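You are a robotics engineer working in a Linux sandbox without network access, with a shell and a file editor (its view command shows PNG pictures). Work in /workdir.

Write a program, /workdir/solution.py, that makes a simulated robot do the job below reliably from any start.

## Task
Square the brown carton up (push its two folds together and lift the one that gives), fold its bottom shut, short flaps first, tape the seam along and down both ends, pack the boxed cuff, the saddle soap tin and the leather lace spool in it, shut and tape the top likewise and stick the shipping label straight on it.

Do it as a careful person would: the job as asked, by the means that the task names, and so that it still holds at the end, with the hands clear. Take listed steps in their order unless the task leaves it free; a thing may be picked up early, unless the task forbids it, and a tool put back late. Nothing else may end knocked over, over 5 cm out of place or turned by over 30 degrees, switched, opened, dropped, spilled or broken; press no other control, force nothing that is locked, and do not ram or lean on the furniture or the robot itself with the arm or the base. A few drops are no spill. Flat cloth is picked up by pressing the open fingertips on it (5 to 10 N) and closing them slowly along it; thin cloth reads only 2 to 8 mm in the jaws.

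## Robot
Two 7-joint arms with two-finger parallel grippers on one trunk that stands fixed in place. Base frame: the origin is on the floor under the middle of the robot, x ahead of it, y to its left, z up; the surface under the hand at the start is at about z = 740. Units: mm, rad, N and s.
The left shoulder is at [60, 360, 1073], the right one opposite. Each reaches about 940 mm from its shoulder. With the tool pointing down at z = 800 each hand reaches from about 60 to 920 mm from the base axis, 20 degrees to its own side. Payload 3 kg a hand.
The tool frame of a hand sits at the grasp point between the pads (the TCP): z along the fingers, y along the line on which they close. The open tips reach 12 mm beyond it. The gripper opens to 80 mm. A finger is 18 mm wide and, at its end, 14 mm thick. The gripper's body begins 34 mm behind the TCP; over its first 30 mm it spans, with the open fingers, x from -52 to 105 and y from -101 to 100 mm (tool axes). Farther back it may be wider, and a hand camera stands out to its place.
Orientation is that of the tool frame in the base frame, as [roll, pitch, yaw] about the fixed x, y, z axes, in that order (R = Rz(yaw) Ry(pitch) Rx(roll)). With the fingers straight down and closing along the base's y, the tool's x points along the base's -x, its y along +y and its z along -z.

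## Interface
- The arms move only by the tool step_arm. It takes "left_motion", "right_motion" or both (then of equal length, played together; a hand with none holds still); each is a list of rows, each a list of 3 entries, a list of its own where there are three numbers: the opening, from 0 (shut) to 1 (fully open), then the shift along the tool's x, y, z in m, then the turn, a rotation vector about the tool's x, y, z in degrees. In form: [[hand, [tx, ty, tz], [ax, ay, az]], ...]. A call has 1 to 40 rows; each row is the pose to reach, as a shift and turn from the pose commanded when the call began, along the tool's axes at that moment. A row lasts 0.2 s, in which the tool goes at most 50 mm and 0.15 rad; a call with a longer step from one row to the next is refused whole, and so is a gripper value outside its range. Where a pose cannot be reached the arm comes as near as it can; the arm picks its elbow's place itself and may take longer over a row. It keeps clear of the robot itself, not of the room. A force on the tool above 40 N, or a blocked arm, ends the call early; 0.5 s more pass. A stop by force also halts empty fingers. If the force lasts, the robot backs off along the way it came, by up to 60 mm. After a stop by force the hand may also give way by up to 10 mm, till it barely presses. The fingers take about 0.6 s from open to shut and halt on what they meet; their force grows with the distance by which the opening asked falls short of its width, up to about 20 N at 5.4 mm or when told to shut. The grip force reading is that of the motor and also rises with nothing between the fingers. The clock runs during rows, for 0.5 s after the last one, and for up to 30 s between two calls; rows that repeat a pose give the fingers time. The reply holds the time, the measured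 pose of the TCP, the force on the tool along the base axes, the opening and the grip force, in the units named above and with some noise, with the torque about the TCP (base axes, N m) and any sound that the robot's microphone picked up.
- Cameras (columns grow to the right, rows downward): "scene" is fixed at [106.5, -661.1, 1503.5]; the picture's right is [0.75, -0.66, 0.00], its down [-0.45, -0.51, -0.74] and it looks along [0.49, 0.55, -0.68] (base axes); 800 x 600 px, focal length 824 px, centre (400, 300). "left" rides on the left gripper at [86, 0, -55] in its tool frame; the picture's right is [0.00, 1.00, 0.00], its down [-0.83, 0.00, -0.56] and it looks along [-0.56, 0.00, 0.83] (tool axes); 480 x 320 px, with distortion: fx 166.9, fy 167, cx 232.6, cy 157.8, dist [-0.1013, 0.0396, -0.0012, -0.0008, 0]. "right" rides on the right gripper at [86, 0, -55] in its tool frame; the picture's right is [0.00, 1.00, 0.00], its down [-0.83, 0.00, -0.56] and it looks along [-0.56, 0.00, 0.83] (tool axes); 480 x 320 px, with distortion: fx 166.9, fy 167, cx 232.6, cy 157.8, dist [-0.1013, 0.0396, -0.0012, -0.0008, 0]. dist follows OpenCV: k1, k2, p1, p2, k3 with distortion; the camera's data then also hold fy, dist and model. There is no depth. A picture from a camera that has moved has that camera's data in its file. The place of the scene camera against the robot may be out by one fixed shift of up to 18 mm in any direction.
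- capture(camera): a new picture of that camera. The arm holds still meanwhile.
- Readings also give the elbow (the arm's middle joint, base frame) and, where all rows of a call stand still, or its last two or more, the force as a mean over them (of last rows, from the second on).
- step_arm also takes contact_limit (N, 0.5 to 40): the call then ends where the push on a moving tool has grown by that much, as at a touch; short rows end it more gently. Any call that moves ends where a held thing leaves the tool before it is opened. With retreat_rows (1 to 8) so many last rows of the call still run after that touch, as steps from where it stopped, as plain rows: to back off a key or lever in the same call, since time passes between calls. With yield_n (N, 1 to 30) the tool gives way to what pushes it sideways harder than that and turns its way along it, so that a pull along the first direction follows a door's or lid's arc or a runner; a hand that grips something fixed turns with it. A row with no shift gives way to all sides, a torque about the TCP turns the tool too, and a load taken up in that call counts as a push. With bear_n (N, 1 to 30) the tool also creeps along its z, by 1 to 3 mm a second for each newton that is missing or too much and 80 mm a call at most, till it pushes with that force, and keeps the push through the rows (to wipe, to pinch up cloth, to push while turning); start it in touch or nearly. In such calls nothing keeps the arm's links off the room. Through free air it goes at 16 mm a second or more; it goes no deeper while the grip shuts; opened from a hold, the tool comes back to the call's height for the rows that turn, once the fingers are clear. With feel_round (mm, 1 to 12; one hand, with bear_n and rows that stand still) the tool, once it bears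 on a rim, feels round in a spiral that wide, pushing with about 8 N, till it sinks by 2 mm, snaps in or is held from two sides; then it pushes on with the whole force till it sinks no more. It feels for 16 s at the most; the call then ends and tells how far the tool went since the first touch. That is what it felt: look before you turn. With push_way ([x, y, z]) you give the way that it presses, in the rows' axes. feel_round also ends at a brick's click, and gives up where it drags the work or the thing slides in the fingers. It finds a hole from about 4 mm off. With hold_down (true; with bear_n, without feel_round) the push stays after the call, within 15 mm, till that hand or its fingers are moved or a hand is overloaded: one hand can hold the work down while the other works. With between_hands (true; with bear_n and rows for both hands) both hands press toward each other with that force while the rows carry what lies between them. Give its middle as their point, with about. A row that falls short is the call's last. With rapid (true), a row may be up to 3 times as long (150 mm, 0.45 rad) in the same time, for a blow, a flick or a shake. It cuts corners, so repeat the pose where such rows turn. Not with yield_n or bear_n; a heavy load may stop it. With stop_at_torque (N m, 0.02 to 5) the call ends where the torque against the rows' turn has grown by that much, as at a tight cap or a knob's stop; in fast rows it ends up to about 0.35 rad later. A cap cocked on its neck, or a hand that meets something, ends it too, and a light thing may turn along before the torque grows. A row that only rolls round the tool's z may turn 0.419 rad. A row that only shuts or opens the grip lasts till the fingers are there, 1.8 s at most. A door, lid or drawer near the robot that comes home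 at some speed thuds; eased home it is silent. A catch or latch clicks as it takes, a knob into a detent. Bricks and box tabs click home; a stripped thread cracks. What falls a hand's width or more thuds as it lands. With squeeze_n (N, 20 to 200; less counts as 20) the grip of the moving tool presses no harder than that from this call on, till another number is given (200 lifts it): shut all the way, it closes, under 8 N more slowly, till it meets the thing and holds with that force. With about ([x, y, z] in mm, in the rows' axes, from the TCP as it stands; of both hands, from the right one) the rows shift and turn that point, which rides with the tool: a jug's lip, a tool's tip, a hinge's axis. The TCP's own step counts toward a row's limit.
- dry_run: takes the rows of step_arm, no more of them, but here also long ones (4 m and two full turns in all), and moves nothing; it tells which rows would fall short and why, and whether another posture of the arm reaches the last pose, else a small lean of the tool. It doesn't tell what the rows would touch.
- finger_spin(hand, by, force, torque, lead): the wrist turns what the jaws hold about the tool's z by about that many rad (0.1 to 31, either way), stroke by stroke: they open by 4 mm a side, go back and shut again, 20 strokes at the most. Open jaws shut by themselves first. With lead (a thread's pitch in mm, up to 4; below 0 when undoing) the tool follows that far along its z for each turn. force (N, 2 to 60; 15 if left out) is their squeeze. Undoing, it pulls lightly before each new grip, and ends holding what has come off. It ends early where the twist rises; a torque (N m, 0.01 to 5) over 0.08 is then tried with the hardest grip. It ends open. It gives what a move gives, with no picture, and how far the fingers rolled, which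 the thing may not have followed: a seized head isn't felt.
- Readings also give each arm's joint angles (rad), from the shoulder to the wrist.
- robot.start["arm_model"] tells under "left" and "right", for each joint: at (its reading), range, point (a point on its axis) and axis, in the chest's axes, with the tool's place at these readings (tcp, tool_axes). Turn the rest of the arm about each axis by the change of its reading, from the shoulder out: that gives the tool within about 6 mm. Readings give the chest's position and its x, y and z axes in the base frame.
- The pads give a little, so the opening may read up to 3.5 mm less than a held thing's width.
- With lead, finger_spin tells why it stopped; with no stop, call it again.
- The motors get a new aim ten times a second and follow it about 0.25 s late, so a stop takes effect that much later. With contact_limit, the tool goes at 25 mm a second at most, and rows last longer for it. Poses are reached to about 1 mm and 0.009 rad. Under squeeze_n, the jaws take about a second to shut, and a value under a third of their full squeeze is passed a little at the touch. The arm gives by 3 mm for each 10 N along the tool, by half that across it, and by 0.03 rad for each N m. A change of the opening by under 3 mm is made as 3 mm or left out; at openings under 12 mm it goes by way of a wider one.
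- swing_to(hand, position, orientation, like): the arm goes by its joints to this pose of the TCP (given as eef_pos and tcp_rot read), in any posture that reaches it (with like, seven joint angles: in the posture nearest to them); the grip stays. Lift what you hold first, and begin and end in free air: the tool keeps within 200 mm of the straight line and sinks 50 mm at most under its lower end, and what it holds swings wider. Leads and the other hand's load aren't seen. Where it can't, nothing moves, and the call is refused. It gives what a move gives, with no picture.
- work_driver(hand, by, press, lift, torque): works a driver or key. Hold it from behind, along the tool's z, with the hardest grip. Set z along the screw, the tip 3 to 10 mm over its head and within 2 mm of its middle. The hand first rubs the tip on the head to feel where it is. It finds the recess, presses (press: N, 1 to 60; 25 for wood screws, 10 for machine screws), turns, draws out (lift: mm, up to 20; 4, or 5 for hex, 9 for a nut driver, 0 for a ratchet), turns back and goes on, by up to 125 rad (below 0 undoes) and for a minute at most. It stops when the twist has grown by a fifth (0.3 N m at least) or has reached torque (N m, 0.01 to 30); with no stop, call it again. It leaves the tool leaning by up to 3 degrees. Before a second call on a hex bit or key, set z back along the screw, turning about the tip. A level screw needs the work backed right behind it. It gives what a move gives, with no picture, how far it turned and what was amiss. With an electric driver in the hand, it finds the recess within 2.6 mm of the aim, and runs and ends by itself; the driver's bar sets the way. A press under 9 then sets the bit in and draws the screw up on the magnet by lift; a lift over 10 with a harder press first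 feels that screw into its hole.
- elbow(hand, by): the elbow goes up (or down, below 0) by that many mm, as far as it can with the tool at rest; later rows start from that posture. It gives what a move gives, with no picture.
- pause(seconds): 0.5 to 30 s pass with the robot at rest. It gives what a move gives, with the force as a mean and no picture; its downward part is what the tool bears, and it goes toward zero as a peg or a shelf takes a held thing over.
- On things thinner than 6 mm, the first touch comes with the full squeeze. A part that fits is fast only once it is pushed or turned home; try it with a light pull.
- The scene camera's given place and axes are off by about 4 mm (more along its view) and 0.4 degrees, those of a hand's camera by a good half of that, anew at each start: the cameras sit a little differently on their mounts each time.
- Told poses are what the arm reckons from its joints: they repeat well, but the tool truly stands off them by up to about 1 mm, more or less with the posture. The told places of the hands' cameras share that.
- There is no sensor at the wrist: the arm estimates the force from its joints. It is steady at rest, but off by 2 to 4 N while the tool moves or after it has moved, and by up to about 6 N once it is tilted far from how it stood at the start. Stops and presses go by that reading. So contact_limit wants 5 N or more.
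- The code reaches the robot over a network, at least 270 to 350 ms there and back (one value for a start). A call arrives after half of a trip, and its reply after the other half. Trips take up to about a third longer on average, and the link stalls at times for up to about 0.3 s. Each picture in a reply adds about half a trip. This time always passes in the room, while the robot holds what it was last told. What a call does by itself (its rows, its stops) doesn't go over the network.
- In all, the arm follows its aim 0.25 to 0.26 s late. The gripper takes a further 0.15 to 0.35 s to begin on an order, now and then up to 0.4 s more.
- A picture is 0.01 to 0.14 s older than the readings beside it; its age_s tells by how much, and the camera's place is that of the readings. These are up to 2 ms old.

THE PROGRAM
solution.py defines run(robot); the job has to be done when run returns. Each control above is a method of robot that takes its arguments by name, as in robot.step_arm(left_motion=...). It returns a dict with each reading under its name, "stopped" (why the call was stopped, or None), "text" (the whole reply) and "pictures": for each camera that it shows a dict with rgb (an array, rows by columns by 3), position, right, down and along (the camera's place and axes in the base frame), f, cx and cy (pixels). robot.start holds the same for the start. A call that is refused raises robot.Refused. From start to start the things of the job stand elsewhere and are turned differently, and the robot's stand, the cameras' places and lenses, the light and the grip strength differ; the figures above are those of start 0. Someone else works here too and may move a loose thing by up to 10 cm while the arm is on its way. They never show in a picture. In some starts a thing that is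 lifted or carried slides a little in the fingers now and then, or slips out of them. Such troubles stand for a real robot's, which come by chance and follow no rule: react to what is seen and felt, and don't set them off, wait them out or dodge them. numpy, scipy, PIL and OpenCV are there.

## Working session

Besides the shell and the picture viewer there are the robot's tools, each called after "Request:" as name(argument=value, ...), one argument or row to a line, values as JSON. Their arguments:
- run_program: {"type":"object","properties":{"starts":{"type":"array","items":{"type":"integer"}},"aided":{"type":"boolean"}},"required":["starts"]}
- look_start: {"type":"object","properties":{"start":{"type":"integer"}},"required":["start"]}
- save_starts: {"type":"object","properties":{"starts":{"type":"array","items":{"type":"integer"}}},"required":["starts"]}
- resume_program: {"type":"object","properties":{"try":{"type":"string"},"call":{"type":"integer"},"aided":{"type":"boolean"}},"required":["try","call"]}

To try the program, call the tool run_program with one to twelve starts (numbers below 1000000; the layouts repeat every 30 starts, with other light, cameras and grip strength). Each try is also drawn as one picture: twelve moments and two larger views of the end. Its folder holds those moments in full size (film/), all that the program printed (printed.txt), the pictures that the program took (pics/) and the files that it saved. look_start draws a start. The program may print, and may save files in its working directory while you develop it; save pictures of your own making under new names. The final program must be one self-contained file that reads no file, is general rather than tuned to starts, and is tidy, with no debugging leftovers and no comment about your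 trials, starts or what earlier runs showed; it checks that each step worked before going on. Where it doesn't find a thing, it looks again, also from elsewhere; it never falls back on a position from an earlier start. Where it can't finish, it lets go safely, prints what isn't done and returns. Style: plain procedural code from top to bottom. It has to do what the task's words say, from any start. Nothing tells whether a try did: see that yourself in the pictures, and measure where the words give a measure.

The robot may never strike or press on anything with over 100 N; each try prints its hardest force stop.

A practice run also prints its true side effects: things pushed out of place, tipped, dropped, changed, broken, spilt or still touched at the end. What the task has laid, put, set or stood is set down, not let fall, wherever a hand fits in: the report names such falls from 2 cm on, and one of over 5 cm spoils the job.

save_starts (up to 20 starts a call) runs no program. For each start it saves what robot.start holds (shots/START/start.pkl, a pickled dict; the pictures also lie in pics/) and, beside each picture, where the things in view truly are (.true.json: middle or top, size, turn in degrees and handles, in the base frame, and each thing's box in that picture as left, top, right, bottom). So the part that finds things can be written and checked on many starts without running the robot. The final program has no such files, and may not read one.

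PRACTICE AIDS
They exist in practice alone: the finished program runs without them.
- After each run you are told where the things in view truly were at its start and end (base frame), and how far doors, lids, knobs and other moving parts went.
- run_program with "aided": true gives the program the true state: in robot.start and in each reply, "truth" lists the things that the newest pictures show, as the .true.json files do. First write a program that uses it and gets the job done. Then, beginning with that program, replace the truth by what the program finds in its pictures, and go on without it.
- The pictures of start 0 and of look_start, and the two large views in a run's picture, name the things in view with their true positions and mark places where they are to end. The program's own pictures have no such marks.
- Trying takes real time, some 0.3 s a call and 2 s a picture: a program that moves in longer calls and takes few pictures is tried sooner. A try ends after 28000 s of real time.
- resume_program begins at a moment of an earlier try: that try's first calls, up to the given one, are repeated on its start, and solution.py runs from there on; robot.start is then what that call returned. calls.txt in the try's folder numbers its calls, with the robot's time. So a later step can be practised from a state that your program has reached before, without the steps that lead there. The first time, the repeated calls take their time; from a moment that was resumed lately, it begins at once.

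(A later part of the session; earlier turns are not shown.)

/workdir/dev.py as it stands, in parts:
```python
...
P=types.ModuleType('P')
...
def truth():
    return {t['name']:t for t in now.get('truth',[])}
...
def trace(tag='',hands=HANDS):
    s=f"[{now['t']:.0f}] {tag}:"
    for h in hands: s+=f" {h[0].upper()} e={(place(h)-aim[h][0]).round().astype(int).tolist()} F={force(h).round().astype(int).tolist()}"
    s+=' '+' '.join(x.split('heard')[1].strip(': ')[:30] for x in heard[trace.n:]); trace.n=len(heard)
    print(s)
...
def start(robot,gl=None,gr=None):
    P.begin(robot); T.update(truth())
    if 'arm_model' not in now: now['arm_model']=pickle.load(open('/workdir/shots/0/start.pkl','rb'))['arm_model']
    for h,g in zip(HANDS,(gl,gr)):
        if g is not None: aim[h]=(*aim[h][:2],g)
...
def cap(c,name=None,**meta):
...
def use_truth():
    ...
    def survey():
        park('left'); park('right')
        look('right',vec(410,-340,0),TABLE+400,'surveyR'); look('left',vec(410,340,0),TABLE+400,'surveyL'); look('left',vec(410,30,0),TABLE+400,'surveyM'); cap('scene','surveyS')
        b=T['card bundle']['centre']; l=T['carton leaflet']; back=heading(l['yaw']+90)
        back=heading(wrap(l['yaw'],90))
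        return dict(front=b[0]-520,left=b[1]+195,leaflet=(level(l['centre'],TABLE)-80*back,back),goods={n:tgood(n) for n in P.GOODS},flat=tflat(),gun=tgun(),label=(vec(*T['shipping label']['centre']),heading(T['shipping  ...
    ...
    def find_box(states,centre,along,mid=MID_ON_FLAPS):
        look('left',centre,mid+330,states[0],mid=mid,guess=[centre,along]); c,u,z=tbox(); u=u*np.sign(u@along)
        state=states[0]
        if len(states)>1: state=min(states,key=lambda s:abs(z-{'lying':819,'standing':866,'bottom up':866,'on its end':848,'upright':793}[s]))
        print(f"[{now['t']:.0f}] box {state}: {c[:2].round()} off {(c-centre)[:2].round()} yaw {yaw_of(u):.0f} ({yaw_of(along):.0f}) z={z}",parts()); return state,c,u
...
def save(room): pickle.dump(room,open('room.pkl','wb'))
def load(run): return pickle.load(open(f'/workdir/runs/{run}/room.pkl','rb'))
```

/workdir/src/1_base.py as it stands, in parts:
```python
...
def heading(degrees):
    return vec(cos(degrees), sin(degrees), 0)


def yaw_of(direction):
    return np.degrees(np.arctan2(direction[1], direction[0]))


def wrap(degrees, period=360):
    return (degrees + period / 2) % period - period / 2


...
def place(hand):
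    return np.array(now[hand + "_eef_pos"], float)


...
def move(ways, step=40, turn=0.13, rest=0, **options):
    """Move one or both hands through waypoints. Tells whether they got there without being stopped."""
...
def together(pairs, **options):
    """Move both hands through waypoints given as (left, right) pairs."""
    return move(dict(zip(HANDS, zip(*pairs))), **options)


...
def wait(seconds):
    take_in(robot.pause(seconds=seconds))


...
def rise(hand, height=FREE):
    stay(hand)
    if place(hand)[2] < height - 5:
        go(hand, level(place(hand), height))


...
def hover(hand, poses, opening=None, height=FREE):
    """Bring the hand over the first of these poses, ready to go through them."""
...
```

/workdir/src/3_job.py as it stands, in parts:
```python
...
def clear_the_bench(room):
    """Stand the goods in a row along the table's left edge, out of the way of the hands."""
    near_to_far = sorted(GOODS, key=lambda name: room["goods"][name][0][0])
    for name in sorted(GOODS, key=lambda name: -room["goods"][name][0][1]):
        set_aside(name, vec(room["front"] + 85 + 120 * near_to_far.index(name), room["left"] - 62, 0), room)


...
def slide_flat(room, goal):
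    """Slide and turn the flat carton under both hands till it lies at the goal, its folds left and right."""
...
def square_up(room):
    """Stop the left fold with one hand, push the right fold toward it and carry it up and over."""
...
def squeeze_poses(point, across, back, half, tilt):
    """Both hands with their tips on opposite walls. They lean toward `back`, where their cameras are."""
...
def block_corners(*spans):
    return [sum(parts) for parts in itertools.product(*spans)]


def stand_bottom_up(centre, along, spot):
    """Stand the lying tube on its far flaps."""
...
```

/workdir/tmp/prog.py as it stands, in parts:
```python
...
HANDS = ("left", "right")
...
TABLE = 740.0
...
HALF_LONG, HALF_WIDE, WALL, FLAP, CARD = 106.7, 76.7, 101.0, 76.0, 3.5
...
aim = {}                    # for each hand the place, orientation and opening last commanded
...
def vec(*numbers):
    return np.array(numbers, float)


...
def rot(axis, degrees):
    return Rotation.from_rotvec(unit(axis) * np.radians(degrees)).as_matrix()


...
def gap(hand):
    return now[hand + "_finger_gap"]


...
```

View /workdir/runs/040_start12/film.png

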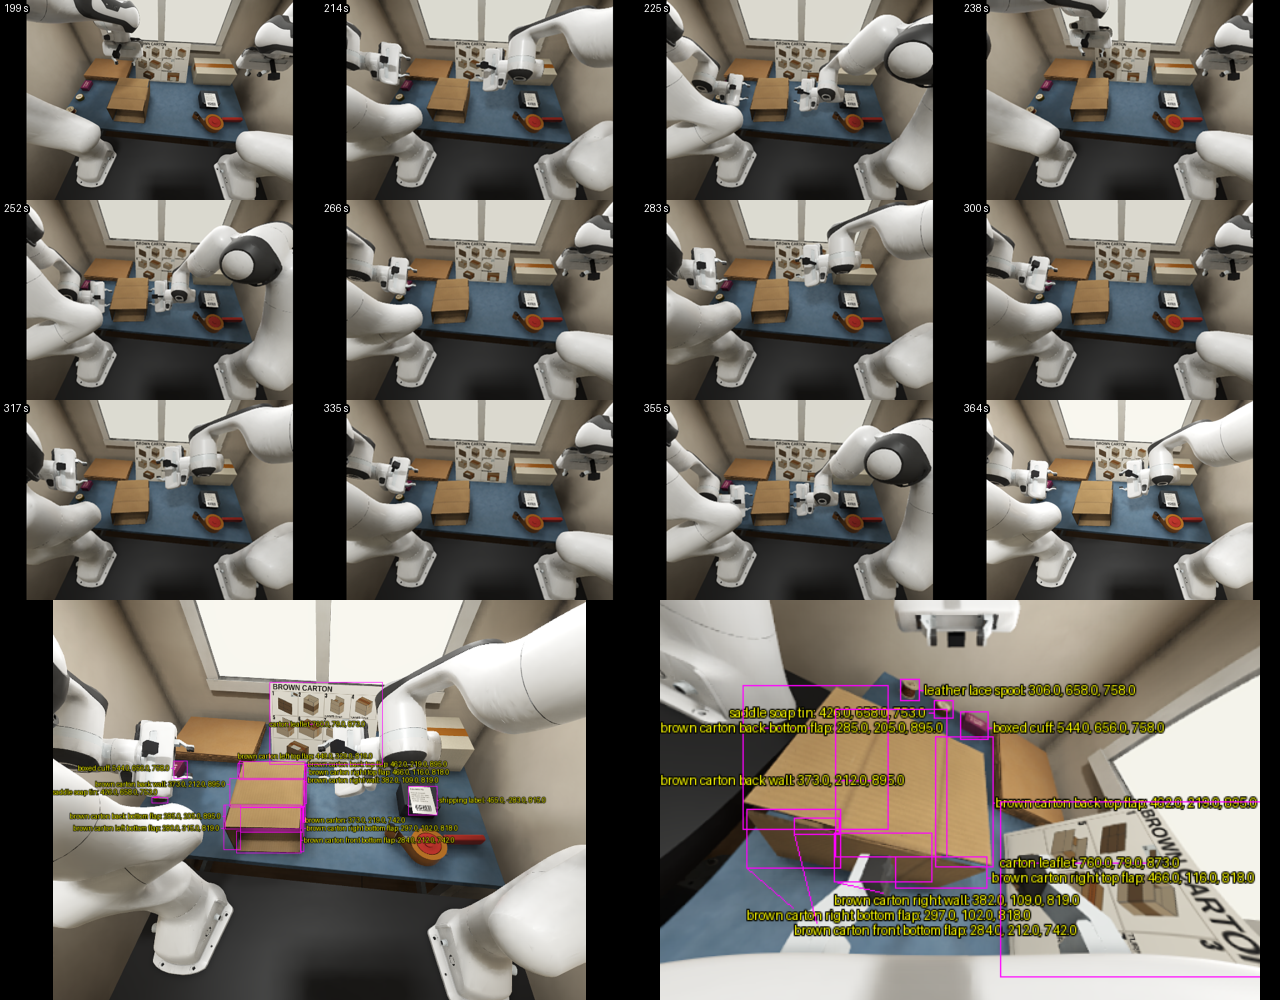

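```bash
cd /workdir && cat > solution.py <<'E'
import sys; sys.path.insert(0,'/workdir')
import dev; from dev import *
def diag(tag):
    cap('scene'); t=truth()
    sq=np.linalg.norm(place("left") - place("right")) - np.linalg.norm(aim["left"][0] - aim["right"][0])
    trace(f"{tag} sq={sq:.1f} gap={gap('left'):.1f},{gap('right'):.1f} "+' '.join(f"{n.split()[2][0]}{np.round(t[n]['centre']).astype(int).tolist()}/{t[n]['now']:.0f}" for n in sorted(t) if n.endswith('wall')))
def run(robot):
    start(robot,1,.5); use_truth(); room=load('035_start12'); save(room)
    _,start_,along=find_box(('lying',),vec(396,248,740),heading(-89)); end=room['spot']
    ahead = np.cross(Z, along)
    corners = block_corners((-126 * ahead, 126 * ahead), (-79 * Z, 79 * Z))
    axis,half,offset,first_roll,tilt=-along, HALF_LONG + CARD / 2, 25 * Z, -38, 20
    back = rot(axis, first_roll) @ Z
    askew = wrap(90 - yaw_of(axis), 180)
    def held(angle, lift, clear=-3.5):
        Q = rot(Z, askew * angle / 90) @ rot(axis, angle)
        middle = start_ + (end - start_) * angle / 90
        middle[2] = TABLE + lift - min(Q[2] @ corner for corner in corners)
        return squeeze_poses(middle + Q @ offset, Q @ axis, Q @ back, half + clear, tilt)
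    for hand, over, first, last in zip(HANDS, held(0, 110, 60), held(0, 0), held(90, 0)):
        hover(hand, [over, first, last], 0.8)
    together([held(0, 110, 60), held(0, 10, 30), held(0, 0, 10)])
    together([held(0, 0)], step=4, rest=2); diag('sq')
    for a,l in [(0,7),(0,14),(3,14),(6,14),(10,14),(15,14),(20,14),(30,14),(45,14)]:
        together([held(a, l)], step=12, turn=0.09, rest=1); diag(f'{a},{l}')
E
```

```text
(no output)
```

Request:
resume_program(
  try="035_start12",
  call=96,
  aided=true,
)

```text
start 12: the program crashed; ended at 200 s after 0 calls; force stops 0; side effects: none; picture: runs/041_start12/film.png
truly, at the start (base frame, mm): brown carton middle [381.0, 202.0, 742.0], turned -97.0 degrees; boxed cuff middle [598.0, 256.0, 758.0], turned -72.0 degrees; brown carton inside top [337.0, 207.0, 818.0], turned -97.0 degrees; saddle soap tin middle [469.0, 357.0, 753.0], turned -92.0 degrees; leather lace spool middle [321.0, 435.0, 758.0], turned 46.0 degrees; shipping label middle [455.0, -283.0, 815.0], turned -88.0 degrees; brown carton back top flap middle [452.0, 43.0, 751.0], turned to 0.0 degrees (shut 90.0, open 0.0); brown carton front top flap middle [469.0, 192.0, 742.0], turned to 0.0 degrees (shut 90.0, open 0.0); brown carton back wall middle [364.0, 53.0, 751.0], turned to 178.0 degrees (shut 90.0, open 0.0); brown carton left top flap middle [469.0, 222.0, 748.0], turned to 0.0 degrees (shut 90.0, open 0.0); carton leaflet middle [760.0, 79.0, 873.0], turned -89.0 degrees; brown carton left wall middle [384.0, 232.0, 748.0], turned to 2.0 degrees (shut 90.0, open 0.0); brown carton back bottom flap middle [276.0, 63.0, 751.0], turned to 0.0 degrees (shut 90.0, open 0.0); brown carton front bottom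 flap middle [293.0, 212.0, 742.0], turned to 0.0 degrees (shut 90.0, open 0.0); brown carton left bottom flap middle [300.0, 241.0, 748.0], turned to 0.0 degrees (shut 90.0, open 0.0); card bundle middle [740.0, 525.0, 761.0], turned -90.0 degrees
truly, at the end (base frame, mm): brown carton middle [396.0, 252.0, 742.0], turned -89.0 degrees; boxed cuff middle [544.0, 656.0, 758.0], turned 0.0 degrees; saddle soap tin middle [426.0, 658.0, 753.0], turned -62.0 degrees; leather lace spool middle [306.0, 658.0, 758.0], turned 46.0 degrees; shipping label middle [455.0, -283.0, 815.0], turned -88.0 degrees; brown carton back top flap middle [485.0, 246.0, 895.0], turned to 0.0 degrees (shut 90.0, open 0.0); brown carton back wall middle [396.0, 244.0, 895.0], turned to 92.9 degrees (shut 90.0, open 0.0); brown carton back bottom flap middle [307.0, 243.0, 895.0], turned to 0.0 degrees (shut 90.0, open 0.0); brown carton left top flap middle [479.0, 356.0, 819.0], turned to 0.0 degrees (shut 90.0, open 0.0); brown carton right top flap middle [483.0, 143.0, 818.0], turned to 0.0 degrees (shut 90.0, open 0.0); brown carton left wall middle [395.0, 355.0, 819.0], turned to 87.1 degrees (shut 90.0, open 0.0); brown carton right wall middle [398.0, 141.0, 819.0], turned to 87.1 degrees (shut 90.0, open 0.0); brown carton left bottom flap middle [310.0, 354.0, 819.0], turned to 0.0 degrees (shut 90.0, open 0.0); brown carton right bottom flap middle [313.0, 140.0, 818.0], turned to 0.0 degrees (shut 90.0, open 0.0); label feeder middle [481.0, -283.0, 777.0], turned -88.0 degrees; red tape gun middle [315.0, -325.0, 769.0], turned 96.0 degrees
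truly, parts that move: brown carton back top flap turns from 90 (shut) to 0 (open) degrees: 0 at the start, 0 to 0 on the way, 0 at the end; brown carton front top flap turns from 90 (shut) to 0 (open) degrees: 0 at the start, 0 to 0 on the way, 0 at the end; brown carton back wall turns from 90 (shut) to 0 (open) degrees: 178 at the start, 92.9 to 178 on the way, 92.9 at the end; brown carton left top flap turns from 90 (shut) to 0 (open) degrees: 0 at the start, 0 to 0 on the way, 0 at the end; brown carton left wall turns from 90 (shut) to 0 (open) degrees: 2 at the start, 2 to 87.1 on the way, 87.1 at the end; brown carton back bottom flap turns from 90 (shut) to 0 (open) degrees: 0 at the start, 0 to 0 on the way, 0 at the end; brown carton front bottom flap turns from 90 (shut) to 0 (open) degrees: 0 at the start, 0 to 0 on the way, 0 at the end; brown carton left bottom flap turns from 90 (shut) to 0 (open) degrees: 0 at the start, 0 to 0 on the way, 0 at the end
Traceback (most recent call last):
  File "solution.py", line 9, in run
    _,start_,along=find_box(('lying',),vec(396,248,740),heading(-89)); end=room['spot']
                   ^^^^^^^^
NameError: name 'find_box' is not defined
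```

```bash
cd /workdir && sed -i 's/=find_box(/=P.find_box(/' solution.py && python3 -c "import ast;ast.parse(open('solution.py').read())"
```

```text
(no output)
```

Request:
resume_program(
  try="035_start12",
  call=96,
  aided=true,
)

```text
start 12: the program ran to its end; ended at 239 s after 29 calls; force stops 0; side effects: none; picture: runs/042_start12/film.png
truly, at the start (base frame, mm): brown carton middle [381.0, 202.0, 742.0], turned -97.0 degrees; boxed cuff middle [598.0, 256.0, 758.0], turned -72.0 degrees; brown carton inside top [337.0, 207.0, 818.0], turned -97.0 degrees; saddle soap tin middle [469.0, 357.0, 753.0], turned -92.0 degrees; leather lace spool middle [321.0, 435.0, 758.0], turned 46.0 degrees; shipping label middle [455.0, -283.0, 815.0], turned -88.0 degrees; brown carton back top flap middle [452.0, 43.0, 751.0], turned to 0.0 degrees (shut 90.0, open 0.0); brown carton front top flap middle [469.0, 192.0, 742.0], turned to 0.0 degrees (shut 90.0, open 0.0); brown carton back wall middle [364.0, 53.0, 751.0], turned to 178.0 degrees (shut 90.0, open 0.0); brown carton left top flap middle [469.0, 222.0, 748.0], turned to 0.0 degrees (shut 90.0, open 0.0); carton leaflet middle [760.0, 79.0, 873.0], turned -89.0 degrees; brown carton left wall middle [384.0, 232.0, 748.0], turned to 2.0 degrees (shut 90.0, open 0.0); brown carton back bottom flap middle [276.0, 63.0, 751.0], turned to 0.0 degrees (shut 90.0, open 0.0); brown carton front bottom flap middle [293.0, 212.0, 742.0], turned to 0.0 degrees (shut 90.0, open 0.0); brown carton left bottom flap middle [300.0, 241.0, 748.0], turned to 0.0 degrees (shut 90.0, open 0.0); card bundle middle [740.0, 525.0, 761.0], turned -90.0 degrees
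truly, at the end (base frame, mm): brown carton middle [379.0, 253.0, 742.0], turned -79.0 degrees; boxed cuff middle [544.0, 656.0, 758.0], turned 0.0 degrees; saddle soap tin middle [426.0, 658.0, 753.0], turned -62.0 degrees; leather lace spool middle [306.0, 658.0, 758.0], turned 46.0 degrees; shipping label middle [455.0, -283.0, 815.0], turned -88.0 degrees; brown carton left top flap middle [446.0, 353.0, 816.0], turned to 0.0 degrees (shut 90.0, open 0.0); brown carton right wall middle [404.0, 127.0, 815.0], turned to 72.9 degrees (shut 90.0, open 0.0); brown carton back top flap middle [475.0, 227.0, 889.0], turned to 0.1 degrees (shut 90.0, open 0.0); brown carton left wall middle [363.0, 336.0, 816.0], turned to 72.9 degrees (shut 90.0, open 0.0); brown carton back wall middle [388.0, 210.0, 889.0], turned to 107.1 degrees (shut 90.0, open 0.0); brown carton right top flap middle [487.0, 143.0, 815.0], turned to 0.0 degrees (shut 90.0, open 0.0); brown carton right bottom flap middle [321.0, 110.0, 815.0], turned to 0.0 degrees (shut 90.0, open 0.0); brown carton back bottom flap middle [300.0, 193.0, 889.0], turned to 0.1 degrees (shut 90.0, open 0.0); brown carton left bottom flap middle [280.0, 320.0, 816.0], turned to 0.0 degrees (shut 90.0, open 0.0); brown carton front top flap middle [466.0, 270.0, 742.0], turned to 1.0 degrees (shut 90.0, open 0.0); brown carton front bottom flap middle [292.0, 236.0, 743.0], turned to 1.2 degrees (shut 90.0, open 0.0)
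truly, parts that move: brown carton back top flap turns from 90 (shut) to 0 (open) degrees: 0 at the start, 0 to 0.1 on the way, 0.1 at the end; brown carton front top flap turns from 90 (shut) to 0 (open) degrees: 0 at the start, 0 to 1 on the way, 1 at the end; brown carton back wall turns from 90 (shut) to 0 (open) degrees: 178 at the start, 90.2 to 178 on the way, 107.1 at the end; brown carton left top flap turns from 90 (shut) to 0 (open) degrees: 0 at the start, 0 to 0 on the way, 0 at the end; brown carton left wall turns from 90 (shut) to 0 (open) degrees: 2 at the start, 2 to 89.8 on the way, 72.9 at the end; brown carton back bottom flap turns from 90 (shut) to 0 (open) degrees: 0 at the start, 0 to 0.1 on the way, 0.1 at the end; brown carton front bottom flap turns from 90 (shut) to 0 (open) degrees: 0 at the start, 0 to 1.2 on the way, 1.2 at the end; brown carton left bottom flap turns from 90 (shut) to 0 (open) degrees: 0 at the start, 0 to 0 on the way, 0 at the end
[204] box lying: [396. 248.] off [0. 0.] yaw -89 (-89) z=819.0 bbf=0 btf=0 bw=93 lbf=0 ltf=0 lw=87 rbf=0 rtf=0 rw=87 
[220] sq sq=7.7 gap=64.0,64.4 b[397, 247, 895]/91 l[395, 355, 819]/89 r[399, 142, 819]/89: L e=[0, 4, 0] F=[0, 12, -2] R e=[0, -4, 0] F=[-3, -11, 2] 
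[222] 0,7 sq=7.8 gap=64.0,64.4 b[397, 248, 902]/90 l[395, 356, 826]/90 r[399, 142, 825]/90: L e=[0, 5, -1] F=[-1, 10, -2] R e=[0, -3, -1] F=[-2, -10, -2] 
[224] 0,14 sq=7.8 gap=64.0,64.4 b[397, 248, 909]/90 l[395, 355, 833]/90 r[399, 142, 831]/90: L e=[1, 4, 0] F=[-1, 10, -2] R e=[0, -4, -1] F=[-2, -8, -2] 
[226] 3,14 sq=7.8 gap=64.0,64.4 b[402, 245, 915]/90 l[396, 353, 839]/90 r[400, 139, 838]/90: L e=[0, 4, -1] F=[0, 9, -3] R e=[0, -4, -1] F=[-2, -9, -3] 
[228] 6,14 sq=7.7 gap=64.0,64.4 b[406, 243, 921]/90 l[397, 350, 845]/90 r[401, 136, 844]/90: L e=[1, 4, -1] F=[0, 9, -2] R e=[0, -3, -1] F=[-3, -8, -2] 
[230] 10,14 sq=3.0 gap=64.0,64.4 b[395, 236, 906]/106 l[383, 352, 818]/74 r[404, 141, 843]/74: L e=[0, 2, 0] F=[1, 5, -1] R e=[0, -1, 0] F=[-2, -3, -2] 
[232] 15,14 sq=1.6 gap=64.0,64.4 b[394, 232, 907]/108 l[383, 351, 818]/72 r[403, 140, 845]/72: L e=[0, 1, -1] F=[0, 1, -1] R e=[0, -1, 0] F=[-3, -1, 0] 
[234] 20,14 sq=1.3 gap=64.0,64.4 b[393, 229, 904]/109 l[383, 350, 817]/71 r[400, 139, 841]/71: L e=[0, 1, 0] F=[1, 2, 0] R e=[0, 0, 0] F=[-3, -2, -1] 
[236] 30,14 sq=1.0 gap=64.0,64.4 b[397, 221, 916]/109 l[378, 342, 830]/71 r[396, 130, 853]/71: L e=[0, 1, -1] F=[1, 3, -1] R e=[0, 0, 0] F=[-4, -2, -3] 
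[238] 45,14 sq=1.0 gap=64.0,64.4 b[388, 210, 889]/107 l[363, 336, 816]/73 r[404, 127, 815]/73: L e=[0, 1, -1] F=[1, 1, 0] R e=[-1, 0, 0] F=[-3, 0, -2]
```

```bash
cd /workdir && tail -3 runs/042_start12/calls.txt | cut -c1-150 && grep -n "capture" runs/042_start12/calls.txt | cut -c1-100 | tail -14 && python3 - <<'E'
s=open('solution.py').read()
s=s.replace("start(robot,1,.5); use_truth(); room=load('035_start12'); save(room)\n","""start(robot,.8,.8); use_truth(); room=load('035_start12'); save(room)
    move({h:[place(h)+35*SIDE[h]] for h in HANDS},step=10); diag('free'); wait(5); diag('free')
    move({hand: [place(hand) + 130 * Z + 25 * SIDE[hand]] for hand in HANDS})
""").replace("(30,14),(45,14)]","(30,14),(45,14),(60,14),(75,14),(90,14)]")
open('solution.py','w').write(s)
E
```

```text
123 236.5 s capture
124 238.4 s step_arm
125 238.8 s capture
59:59 107.5 s capture
75:75 143.2 s capture
96:96 199.8 s capture
100:100 204.4 s capture
107:107 220.7 s capture
109:109 222.8 s capture
111:111 224.7 s capture
113:113 226.7 s capture
115:115 228.6 s capture
117:117 230.6 s capture
119:119 232.5 s capture
121:121 234.4 s capture
123:123 236.5 s capture
125:125 238.8 s capture
```

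Request:
resume_program(
  try="042_start12",
  call=117,
  aided=true,
)

```text
start 12: the program ran to its end; ended at 294 s after 42 calls; force stops 0; side effects: order carton back top is still touched; picture: runs/043_start12/film.png
truly, at the start (base frame, mm): brown carton middle [381.0, 202.0, 742.0], turned -97.0 degrees; boxed cuff middle [598.0, 256.0, 758.0], turned -72.0 degrees; brown carton inside top [337.0, 207.0, 818.0], turned -97.0 degrees; saddle soap tin middle [469.0, 357.0, 753.0], turned -92.0 degrees; leather lace spool middle [321.0, 435.0, 758.0], turned 46.0 degrees; shipping label middle [455.0, -283.0, 815.0], turned -88.0 degrees; brown carton back top flap middle [452.0, 43.0, 751.0], turned to 0.0 degrees (shut 90.0, open 0.0); brown carton front top flap middle [469.0, 192.0, 742.0], turned to 0.0 degrees (shut 90.0, open 0.0); brown carton back wall middle [364.0, 53.0, 751.0], turned to 178.0 degrees (shut 90.0, open 0.0); brown carton left top flap middle [469.0, 222.0, 748.0], turned to 0.0 degrees (shut 90.0, open 0.0); carton leaflet middle [760.0, 79.0, 873.0], turned -89.0 degrees; brown carton left wall middle [384.0, 232.0, 748.0], turned to 2.0 degrees (shut 90.0, open 0.0); brown carton back bottom flap middle [276.0, 63.0, 751.0], turned to 0.0 degrees (shut 90.0, open 0.0); brown carton front bottom flap middle [293.0, 212.0, 742.0], turned to 0.0 degrees (shut 90.0, open 0.0); brown carton left bottom flap middle [300.0, 241.0, 748.0], turned to 0.0 degrees (shut 90.0, open 0.0); card bundle middle [740.0, 525.0, 761.0], turned -90.0 degrees
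truly, at the end (base frame, mm): brown carton middle [365.0, 282.0, 742.0], turned -70.0 degrees; boxed cuff middle [544.0, 656.0, 758.0], turned 0.0 degrees; brown carton inside top [323.0, 267.0, 819.0], turned -70.0 degrees; saddle soap tin middle [426.0, 658.0, 753.0], turned -62.0 degrees; leather lace spool middle [306.0, 658.0, 758.0], turned 46.0 degrees; shipping label middle [455.0, -283.0, 815.0], turned -88.0 degrees; brown carton back top flap middle [489.0, 199.0, 834.0], turned to 2.5 degrees (shut 90.0, open 0.0); brown carton left top flap middle [430.0, 354.0, 790.0], turned to 0.3 degrees (shut 90.0, open 0.0); brown carton right wall middle [421.0, 125.0, 787.0], turned to 36.8 degrees (shut 90.0, open 0.0); brown carton back wall middle [406.0, 169.0, 836.0], turned to 143.2 degrees (shut 90.0, open 0.0); brown carton left wall middle [350.0, 325.0, 790.0], turned to 36.8 degrees (shut 90.0, open 0.0); brown carton right bottom flap middle [341.0, 97.0, 787.0], turned to 0.0 degrees (shut 90.0, open 0.0); brown carton right top flap middle [501.0, 153.0, 786.0], turned to -1.2 degrees (shut 90.0, open 0.0); brown carton back bottom flap middle [322.0, 139.0, 836.0], turned to 0.1 degrees (shut 90.0, open 0.0); brown carton left bottom flap middle [270.0, 297.0, 791.0], turned to 0.0 degrees (shut 90.0, open 0.0); brown carton front bottom flap middle [281.0, 252.0, 743.0], turned to 0.7 degrees (shut 90.0, open 0.0)
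truly, parts that move: brown carton back top flap turns from 90 (shut) to 0 (open) degrees: 0 at the start, 0 to 4.1 on the way, 2.5 at the end; brown carton front top flap turns from 90 (shut) to 0 (open) degrees: 0 at the start, 0 to 1.1 on the way, 1.1 at the end; brown carton back wall turns from 90 (shut) to 0 (open) degrees: 178 at the start, 89.7 to 178 on the way, 143.2 at the end; brown carton left top flap turns from 90 (shut) to 0 (open) degrees: 0 at the start, 0 to 0.3 on the way, 0.3 at the end; brown carton left wall turns from 90 (shut) to 0 (open) degrees: 2 at the start, 2 to 90.3 on the way, 36.8 at the end; brown carton back bottom flap turns from 90 (shut) to 0 (open) degrees: 0 at the start, 0 to 0.1 on the way, 0.1 at the end; brown carton front bottom flap turns from 90 (shut) to 0 (open) degrees: 0 at the start, 0 to 0.7 on the way, 0.7 at the end; brown carton left bottom flap turns from 90 (shut) to 0 (open) degrees: 0 at the start, 0 to 0 on the way, 0 at the end
[232] free sq=-1.9 gap=64.0,64.4 b[396, 237, 892]/102 l[381, 359, 817]/78 r[408, 147, 817]/78: L e=[0, -1, 0] F=[0, 1, 0] R e=[0, 1, 0] F=[-2, 1, 0] 
[239] free sq=-2.2 gap=64.0,64.4 b[396, 237, 892]/102 l[381, 359, 817]/78 r[408, 147, 817]/78: L e=[0, -1, 0] F=[0, 1, -1] R e=[0, 1, 0] F=[-2, 0, -1] 
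[254] box lying: [394. 253.] off [-2.  5.] yaw -83 (-89) z=817.0 bbf=0 btf=0 bw=102 lbf=0 ltf=0 lw=78 rbf=0 rtf=0 rw=78 
[268] sq sq=7.6 gap=64.0,64.6 b[395, 253, 895]/91 l[381, 360, 819]/89 r[409, 148, 819]/89: L e=[-1, 4, 0] F=[-2, 10, 0] R e=[1, -3, 1] F=[-2, -8, 2] 
[270] 0,7 sq=8.0 gap=64.0,64.6 b[395, 253, 901]/90 l[381, 359, 825]/90 r[408, 147, 824]/90: L e=[-1, 4, -1] F=[-1, 8, -2] R e=[1, -4, -2] F=[-2, -7, -4] 
[272] 0,14 sq=7.6 gap=64.0,64.6 b[395, 253, 908]/90 l[381, 359, 833]/90 r[409, 147, 831]/90: L e=[0, 4, 0] F=[0, 10, -2] R e=[2, -4, -1] F=[-2, -7, -4] 
[274] 3,14 sq=7.5 gap=64.0,64.5 b[400, 250, 915]/90 l[383, 356, 840]/90 r[409, 144, 837]/90: L e=[0, 3, 0] F=[0, 9, -2] R e=[1, -4, -1] F=[-2, -8, -3] 
[276] 6,14 sq=7.9 gap=64.0,64.5 b[405, 248, 921]/90 l[384, 353, 845]/90 r[410, 141, 843]/90: L e=[0, 4, 0] F=[-1, 10, -2] R e=[2, -4, -1] F=[-2, -8, -3] 
[277] 10,14 sq=2.2 gap=64.0,64.4 b[397, 240, 909]/106 l[374, 354, 818]/74 r[415, 146, 847]/74: L e=[0, 1, 0] F=[0, 3, 0] R e=[0, -1, 0] F=[-3, -4, -3] 
[279] 15,14 sq=1.9 gap=64.0,64.4 b[396, 236, 907]/107 l[375, 353, 818]/73 r[413, 144, 844]/73: L e=[0, 1, 0] F=[0, 3, -1] R e=[1, -1, 0] F=[-4, -2, -2] 
[281] 20,14 sq=1.5 gap=64.0,64.4 b[394, 232, 906]/109 l[374, 351, 818]/71 r[409, 142, 843]/71: L e=[0, 1, 0] F=[0, 3, 0] R e=[0, -1, 0] F=[-3, -2, -3] 
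[283] 30,14 sq=1.8 gap=64.0,64.4 b[400, 224, 915]/109 l[370, 344, 831]/71 r[405, 134, 852]/71: L e=[0, 1, 0] F=[2, 4, -1] R e=[0, -1, -1] F=[-4, -2, -2] 
[286] 45,14 sq=0.1 gap=64.0,64.4 b[396, 212, 888]/108 l[364, 337, 816]/72 r[416, 130, 815]/72: L e=[0, 0, 0] F=[2, 2, 0] R e=[0, 0, 0] F=[-3, 0, -1] 
[288] 60,14 sq=0.8 gap=63.8,64.4 b[397, 205, 886]/110 l[365, 334, 815]/70 r[417, 127, 813]/70: L e=[0, 1, 0] F=[2, 2, 2] R e=[0, 0, -1] F=[-2, 0, -1] 
[291] 75,14 sq=0.5 gap=63.7,64.4 b[402, 187, 868]/126 l[359, 331, 807]/54 r[419, 127, 804]/54: L e=[1, 0, 0] F=[1, 2, 2] R e=[0, 0, 0] F=[-3, 0, 1] 
[293] 90,14 sq=0.2 gap=63.8,64.4 b[405, 169, 835]/143 l[350, 325, 790]/37 r[421, 125, 787]/37: L e=[0, 0, -1] F=[1, 2, 0] R e=[0, 0, 0] F=[-2, -1, 0]
```

```bash
cd /workdir && cp solution.py tmp/diag_turn.py && cat > solution.py <<'E'
import sys; sys.path.insert(0,'/workdir')
import dev; from dev import *
def run(robot):
    start(robot); use_truth(); room=P.survey()
    front,mid=room['front'],room['left']-620
    room['spot']=vec(max(420,front+170),max(mid+70,30),TABLE)
    nose=room['gun'][0]+195*room['gun'][1]
    clear_the_bench(room); save(room)
    slide_flat(room,vec(front+175,max(mid+80,nose[1]+310,room['label'][0][1]+390),TABLE))
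    c,u=square_up(room); save(room)
    c,u=stand_bottom_up(c,u,room['spot'])
E
```

```text
(no output)
```

Request:
run_program(
  starts=[26,1],
  aided=true,
)

```text
start 26: the program crashed; ended at 20 s after 14 calls; force stops 0; side effects: none; picture: runs/044_start26/film.png
truly, at the start (base frame, mm): brown carton middle [500.0, 95.0, 742.0], turned -90.0 degrees; boxed cuff middle [588.0, 428.0, 758.0], turned -116.0 degrees; brown carton inside top [455.0, 95.0, 818.0], turned -90.0 degrees; saddle soap tin middle [660.0, 239.0, 753.0], turned -30.0 degrees; leather lace spool middle [465.0, 386.0, 758.0], turned 152.0 degrees; shipping label middle [610.0, -365.0, 815.0], turned -90.0 degrees; brown carton back wall middle [500.0, -55.0, 751.0], turned to 178.0 degrees (shut 90.0, open 0.0); brown carton back bottom flap middle [411.0, -55.0, 751.0], turned to 0.0 degrees (shut 90.0, open 0.0); brown carton back top flap middle [589.0, -55.0, 751.0], turned to 0.0 degrees (shut 90.0, open 0.0); red tape gun middle [440.0, -381.0, 769.0], turned 90.0 degrees; brown carton front bottom flap middle [411.0, 95.0, 742.0], turned to 0.0 degrees (shut 90.0, open 0.0); brown carton front top flap middle [589.0, 95.0, 742.0], turned to 0.0 degrees (shut 90.0, open 0.0); brown carton left wall middle [500.0, 125.0, 748.0], turned to 2.0 degrees (shut 90.0, open 0.0); label feeder middle [636.0, -365.0, 777.0], turned -90.0 degrees; brown carton left bottom flap middle [415.0, 125.0, 748.0], turned to 0.0 degrees (shut 90.0, open 0.0); brown carton left top flap middle [585.0, 125.0, 748.0], turned to 0.0 degrees (shut 90.0, open 0.0)
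truly, at the end (base frame, mm): boxed cuff middle [588.0, 428.0, 758.0], turned -116.0 degrees; brown carton inside top [455.0, 95.0, 818.0], turned -90.0 degrees; saddle soap tin middle [660.0, 239.0, 753.0], turned -30.0 degrees; leather lace spool middle [465.0, 386.0, 758.0], turned 152.0 degrees; shipping label middle [610.0, -365.0, 815.0], turned -90.0 degrees; red tape gun middle [440.0, -381.0, 769.0], turned 90.0 degrees; brown carton back wall middle [500.0, -55.0, 751.0], turned to 178.0 degrees (shut 90.0, open 0.0); brown carton back bottom flap middle [411.0, -55.0, 751.0], turned to 0.0 degrees (shut 90.0, open 0.0); brown carton left wall middle [500.0, 125.0, 748.0], turned to 2.0 degrees (shut 90.0, open 0.0); label feeder middle [636.0, -365.0, 777.0], turned -90.0 degrees; brown carton front bottom flap middle [411.0, 95.0, 742.0], turned to 0.0 degrees (shut 90.0, open 0.0); brown carton left bottom flap middle [415.0, 125.0, 748.0], turned to 0.0 degrees (shut 90.0, open 0.0); brown carton back top flap middle [589.0, -55.0, 751.0], turned to 0.0 degrees (shut 90.0, open 0.0); brown carton left top flap middle [585.0, 125.0, 748.0], turned to 0.0 degrees (shut 90.0, open 0.0); brown carton front top flap middle [589.0, 95.0, 742.0], turned to 0.0 degrees (shut 90.0, open 0.0)
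truly, parts that move: brown carton back wall turns from 90 (shut) to 0 (open) degrees: 178 at the start, 178 to 178 on the way, 178 at the end; brown carton back bottom flap turns from 90 (shut) to 0 (open) degrees: 0 at the start, 0 to 0 on the way, 0 at the end; brown carton back top flap turns from 90 (shut) to 0 (open) degrees: 0 at the start, 0 to 0 on the way, 0 at the end; brown carton front bottom flap turns from 90 (shut) to 0 (open) degrees: 0 at the start, 0 to 0 on the way, 0 at the end; brown carton front top flap turns from 90 (shut) to 0 (open) degrees: 0 at the start, 0 to 0 on the way, 0 at the end; brown carton left wall turns from 90 (shut) to 0 (open) degrees: 2 at the start, 2 to 2 on the way, 2 at the end; brown carton left bottom flap turns from 90 (shut) to 0 (open) degrees: 0 at the start, 0 to 0 on the way, 0 at the end; brown carton left top flap turns from 90 (shut) to 0 (open) degrees: 0 at the start, 0 to 0 on the way, 0 at the end
Traceback (most recent call last):
  File "solution.py", line 4, in run
    start(robot); use_truth(); room=P.survey()
                                    ~~~~~~~~^^
  File "/workdir/dev.py", line 75, in survey
    b=T['card bundle']['centre']; l=T['carton leaflet']; back=heading(l['yaw']+90)
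      ~^^^^^^^^^^^^^^^
KeyError: 'card bundle'

start 1: the program crashed; ended at 385 s after 193 calls; force stops 1, the hardest at 55 N; side effects: none; picture: runs/044_start1/film.png
truly, at the start (base frame, mm): brown carton middle [463.0, 122.0, 742.0], turned -115.0 degrees; boxed cuff middle [368.0, 339.0, 758.0], turned 144.0 degrees; brown carton inside top [423.0, 141.0, 818.0], turned -115.0 degrees; saddle soap tin middle [610.0, 279.0, 753.0], turned -47.0 degrees; leather lace spool middle [496.0, 427.0, 758.0], turned 37.0 degrees; shipping label middle [515.0, -341.0, 815.0], turned -81.0 degrees; brown carton back top flap middle [479.0, -52.0, 751.0], turned to 0.0 degrees (shut 90.0, open 0.0); brown carton front top flap middle [544.0, 84.0, 742.0], turned to 0.0 degrees (shut 90.0, open 0.0); brown carton left top flap middle [553.0, 112.0, 748.0], turned to 0.0 degrees (shut 90.0, open 0.0); brown carton back wall middle [399.0, -14.0, 751.0], turned to 178.0 degrees (shut 90.0, open 0.0); brown carton left wall middle [476.0, 149.0, 748.0], turned to 2.0 degrees (shut 90.0, open 0.0); carton leaflet middle [835.0, 0.0, 873.0], turned -87.0 degrees; brown carton back bottom flap middle [319.0, 25.0, 751.0], turned to 0.0 degrees (shut 90.0, open 0.0); card bundle middle [790.0, 475.0, 761.0], turned -90.0 degrees; brown carton front bottom flap middle [383.0, 160.0, 742.0], turned to 0.0 degrees (shut 90.0, open 0.0); brown carton left bottom flap middle [400.0, 185.0, 748.0], turned to 0.0 degrees (shut 90.0, open 0.0)
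truly, at the end (base frame, mm): brown carton middle [393.0, 176.0, 742.0], turned -79.0 degrees; boxed cuff middle [356.0, 608.0, 758.0], turned -180.0 degrees; saddle soap tin middle [595.0, 609.0, 753.0], turned -49.0 degrees; leather lace spool middle [475.0, 609.0, 758.0], turned 37.0 degrees; shipping label middle [515.0, -341.0, 815.0], turned -81.0 degrees; brown carton back wall middle [397.0, 157.0, 894.0], turned to 97.5 degrees (shut 90.0, open 0.0); brown carton left top flap middle [458.0, 287.0, 818.0], turned to 0.0 degrees (shut 90.0, open 0.0); brown carton left wall middle [375.0, 271.0, 818.0], turned to 82.5 degrees (shut 90.0, open 0.0); brown carton right wall middle [415.0, 62.0, 818.0], turned to 82.5 degrees (shut 90.0, open 0.0); brown carton back top flap middle [484.0, 174.0, 894.0], turned to 0.1 degrees (shut 90.0, open 0.0); brown carton right top flap middle [498.0, 78.0, 818.0], turned to 0.0 degrees (shut 90.0, open 0.0); brown carton back bottom flap middle [309.0, 140.0, 894.0], turned to 0.3 degrees (shut 90.0, open 0.0); brown carton right bottom flap middle [332.0, 46.0, 818.0], turned to 0.0 degrees (shut 90.0, open 0.0); brown carton left bottom flap middle [291.0, 255.0, 818.0], turned to 0.0 degrees (shut 90.0, open 0.0); brown carton front top flap middle [480.0, 193.0, 743.0], turned to 1.1 degrees (shut 90.0, open 0.0); brown carton front bottom flap middle [306.0, 159.0, 742.0], turned to 1.0 degrees (shut 90.0, open 0.0)
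truly, parts that move: brown carton back top flap turns from 90 (shut) to 0 (open) degrees: 0 at the start, 0 to 0.1 on the way, 0.1 at the end; brown carton front top flap turns from 90 (shut) to 0 (open) degrees: 0 at the start, 0 to 1.3 on the way, 1.1 at the end; brown carton left top flap turns from 90 (shut) to 0 (open) degrees: 0 at the start, 0 to 0 on the way, 0 at the end; brown carton back wall turns from 90 (shut) to 0 (open) degrees: 178 at the start, 45 to 178 on the way, 97.5 at the end; brown carton left wall turns from 90 (shut) to 0 (open) degrees: 2 at the start, 2 to 135 on the way, 82.5 at the end; brown carton back bottom flap turns from 90 (shut) to 0 (open) degrees: 0 at the start, 0 to 0.3 on the way, 0.3 at the end; brown carton front bottom flap turns from 90 (shut) to 0 (open) degrees: 0 at the start, 0 to 1.3 on the way, 1 at the end; brown carton left bottom flap turns from 90 (shut) to 0 (open) degrees: 0 at the start, 0 to 0 on the way, 0 at the end
!! [91] ['pick_up:353', 'set_aside:365'] stopped in row 4 (left hand): the held thing left the tool; the commanded pose is now the measured one []
!! [93] ['pick_up:356', 'set_aside:365'] stopped in row 3 (left hand): the force on the tool passed its limit at 55 N (the readings are from after the  []
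flat [432.  54. 740.] -115.0
flat [444. 135. 740.] -91.0
[226] box lying: [446. 209.] off [ 1. -1.] yaw -91 (-91) z=819.0 bbf=0 btf=0 bw=88 lbf=0 ltf=0 lw=92 rbf=0 rtf=0 rw=92 
[247] lost at 30: L e=[0, 2, 0] F=[-2, 5, 3] R e=[1, -1, 0] F=[-2, -3, -2] 
[262] box lying: [416. 200.] off [-26.  35.] yaw -91 (-91) z=816.5 bbf=0 btf=0 bw=103 ftf=1 lbf=0 ltf=0 lw=77 rbf=0 rtf=0 rw=77 
[281] lost at 30: L e=[0, 2, -1] F=[-1, 6, 3] R e=[0, -1, 0] F=[0, -5, -1] 
[296] box lying: [404. 178.] off [-24.  18.] yaw -87 (-91) z=818.0 bbf=0 btf=0 bw=96 lbf=0 ltf=0 lw=84 rbf=0 rtf=0 rw=84 
[312] lost at 10: L e=[0, 1, -1] F=[-1, 4, 5] R e=[1, 0, -1] F=[0, -4, -2] 
[328] box lying: [406. 181.] off [-16.  32.] yaw -83 (-87) z=817.5 bbf=0 btf=0 bw=101 lbf=0 ltf=0 lw=79 rbf=0 rtf=0 rw=79 
[344] lost at 10: L e=[-1, 1, -1] F=[-1, 4, 4] R e=[1, -1, 0] F=[-2, -4, -3] 
[361] box lying: [402. 184.] off [-22.  34.] yaw -78 (-83) z=817.5 bbf=0 btf=0 bw=100 lbf=0 ltf=0 lw=80 rbf=0 rtf=0 rw=80 
[381] lost at 30: L e=[-1, 1, 0] F=[-2, 3, 6] R e=[-1, -1, 0] F=[0, -4, -2] 
Traceback (most recent call last):
  File "solution.py", line 11, in run
    c,u=stand_bottom_up(c,u,room['spot'])
        ~~~~~~~~~~~~~~~^^^^^^^^^^^^^^^^^^
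  File "prog.py", line 512, in stand_bottom_up
    raise Unfinished("the carton could not be stood on end")
P.Unfinished: the carton could not be stood on end
```

```bash
cd /workdir && ls runs | tail -4 && sed -n '30,64p' runs/012_start26/calls.txt | tr '\n' ';' && echo && cat runs/012_start26/printed.txt | cut -c1-220 | head -40; ls runs/012_start26
```

```text
042_start12
043_start12
044_start1
044_start26
30 43.0 s step_arm;31 43.5 s capture;32 45.1 s step_arm;33 46.8 s step_arm;34 49.1 s step_arm;35 51.8 s step_arm;36 54.0 s step_arm;37 57.4 s step_arm;38 59.7 s step_arm;39 61.4 s step_arm;40 65.8 s step_arm;41 67.0 s step_arm;42 69.1 s step_arm;43 72.7 s step_arm;44 74.0 s step_arm;45 75.9 s step_arm;46 76.2 s capture;47 79.0 s step_arm;48 80.3 s step_arm;49 80.7 s capture;50 101.8 s pause;51 108.8 s step_arm;52 110.9 s step_arm;53 112.9 s step_arm;54 113.3 s capture;55 114.0 s capture;56 117.0 s step_arm;57 117.4 s capture;58 120.3 s step_arm;59 120.8 s capture;60 123.0 s step_arm;61 126.4 s step_arm;62 126.8 s capture;
[109] pre L p=[455.0, 350.0, 948.9] e=[-1.0, 1.3, -0.1] a=0.3 F=[3.4, 1.0, -4.6] g=64.0 R p=[488.0, -18.2, 949.0] e=[-0.0, -0.5, 0.0] a=0.2 F=[-1.6, 4.9, -0.4] g=0.0 
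[111] near L p=[460.2, 295.5, 849.4] e=[-0.5, 0.6, 0.4] a=0.4 F=[2.7, 1.0, -3.9] g=64.0 R p=[483.3, 36.0, 849.4] e=[-0.0, -0.1, 0.4] a=0.3 F=[-1.8, 3.3, 3.3] g=0.0 
[-0.901, 0.454, 0.564, 2.555, 1.333, 1.166, -0.384] [0.213, 0.545, 0.298, 2.253, 1.976, 1.056, -0.358]
[113] sq L p=[461.0, 287.8, 849.2] e=[-0.9, 6.8, 0.2] a=0.4 F=[1.1, 14.0, -4.0] g=64.0 R p=[484.4, 43.9, 848.8] e=[2.3, -6.1, -0.2] a=0.3 F=[-1.2, -8.1, 5.6] g=0.0 
 c=[473.0, 164.0, 742.0] yaw=-85.0 tilt=0 bbf=0 btf=0 bw=89 fbf=0 lbf=0 ltf=0 lw=91 rbf=0 rtf=0 rw=91 
[117] half L p=[482.7, 270.1, 921.6] e=[-0.3, 7.3, -0.3] a=0.2 F=[-1.3, 12.4, -5.4] g=64.0 R p=[505.8, 25.9, 921.2] e=[2.6, -6.0, -0.7] a=0.6 F=[0.1, -8.4, 0.8] g=0.0 
 c=[419.0, 139.0, 845.0] yaw=-85.0 tilt=45 bbf=0 btf=0 bw=90 fbf=0 ftf=0 lbf=0 ltf=0 lw=90 rbf=0 rtf=0 rw=90 
[120] full L p=[492.0, 250.0, 881.9] e=[0.2, 6.4, -0.1] a=0.5 F=[1.0, 11.2, -5.2] g=64.0 R p=[514.5, 5.7, 881.4] e=[2.5, -6.9, -0.6] a=0.7 F=[0.3, -9.1, 0.6] g=0.0 
 c=[397.0, 116.0, 880.0] yaw=-84.0 tilt=89 bbf=0 btf=0 bw=90 fbf=0 ftf=0 lbf=0 ltf=0 lw=90 rbf=0 rtf=0 rw=90 
[-0.735, 0.524, 0.545, 2.323, 1.059, 1.335, 1.414] [0.098, 0.613, 0.271, 2.056, 1.445, 1.286, 1.487]
[123] down L p=[492.4, 250.2, 867.5] e=[0.6, 6.6, 0.5] a=0.6 F=[1.3, 11.8, -2.5] g=63.9 R p=[515.0, 6.3, 866.6] e=[3.0, -6.3, -0.4] a=0.7 F=[0.4, -9.7, 2.1] g=0.0 
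 c=[397.0, 116.0, 867.0] yaw=-84.0 tilt=90 bbf=0 btf=0 bw=89 fbf=0 ftf=1 lbf=0 ltf=0 lw=91 rbf=0 rtf=0 rw=91 
[126] off L p=[455.0, 309.7, 987.5] e=[-1.0, 1.0, 0.5] a=0.4 F=[2.2, 1.5, -4.9] g=64.0 R p=[487.4, -57.6, 986.5] e=[-0.6, 0.1, -0.5] a=0.4 F=[-1.2, 2.6, 0.9] g=0.0 
 c=[395.0, 117.0, 866.0] yaw=-84.0 tilt=90 bbf=0 btf=-0 bw=90 fbf=0 ftf=1 lbf=0 ltf=0 lw=90 rbf=0 rtf=0 rw=90 
brown carton [395.0, 117.0, 866.0] None None
brown carton inside None None None
brown carton right bottom flap [482.0, 18.0, 951.0] [482.0, 18.0, 913.0] [[458.0, 16.0, 981.0]]
brown carton left bottom flap [462.0, 231.0, 951.0] [462.0, 231.0, 913.0] [[485.0, 233.0, 981.0]]
brown carton right wall [482.0, 18.0, 866.0] [407.0, 12.0, 866.0] None
brown carton left wall [462.0, 231.0, 866.0] [536.0, 237.0, 866.0] None
brown carton front bottom flap [395.0, 117.0, 955.0] [395.0, 117.0, 917.0] [[392.0, 150.0, 985.0]]
brown carton back bottom flap [548.0, 132.0, 955.0] [548.0, 132.0, 917.0] [[551.0, 99.0, 985.0]]
brown carton right top flap [482.0, 18.0, 782.0] [482.0, 18.0, 820.0] [[482.0, 18.0, 752.0]]
brown carton left top flap [462.0, 231.0, 782.0] [462.0, 231.0, 820.0] [[462.0, 231.0, 752.0]]
brown carton back wall [548.0, 132.0, 866.0] [556.0, 28.0, 866.0] None
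brown carton front top flap [396.0, 117.0, 778.0] [395.0, 117.0, 816.0] [[397.0, 117.0, 748.0]]
brown carton back top flap [548.0, 133.0, 778.0] [548.0, 132.0, 816.0] [[549.0, 133.0, 748.0]]
calls.txt
film
film.png
pics
printed.txt
solution.py
v_a.json
v_a.png
v_b.json
v_b.png
v_c.json
v_c.png
v_l.json
v_l.png
v_r.json
v_r.png
```

```bash
cd /workdir && python3 - <<'E'
s=open('tmp/diag_turn.py').read()
s=s.replace("start(robot,1,.5); use_truth(); room=load('035_start12'); save(room)","start(robot,.8,.5); use_truth(); room={'spot':vec(490,120,740)}; rise('left'); rise('right')")
s=s.replace("vec(396,248,740),heading(-89)","vec(473,164,740),heading(-85)").replace("[(0,7),(0,14),(3,14),(6,14),(10,14),(15,14),(20,14),(30,14),(45,14)]","[(0,14),(6,14),(10,14),(20,14),(30,14),(45,14),(70,14),(90,14)]")
open('solution.py','w').write(s)
E
grep -n "squeeze\|def \|tilt\|half" runs/012_start26/solution.py | head -30
```

```text
3:def run(robot):
16:    both(ps[:10],tag='half');cap('scene','a');carton()
```

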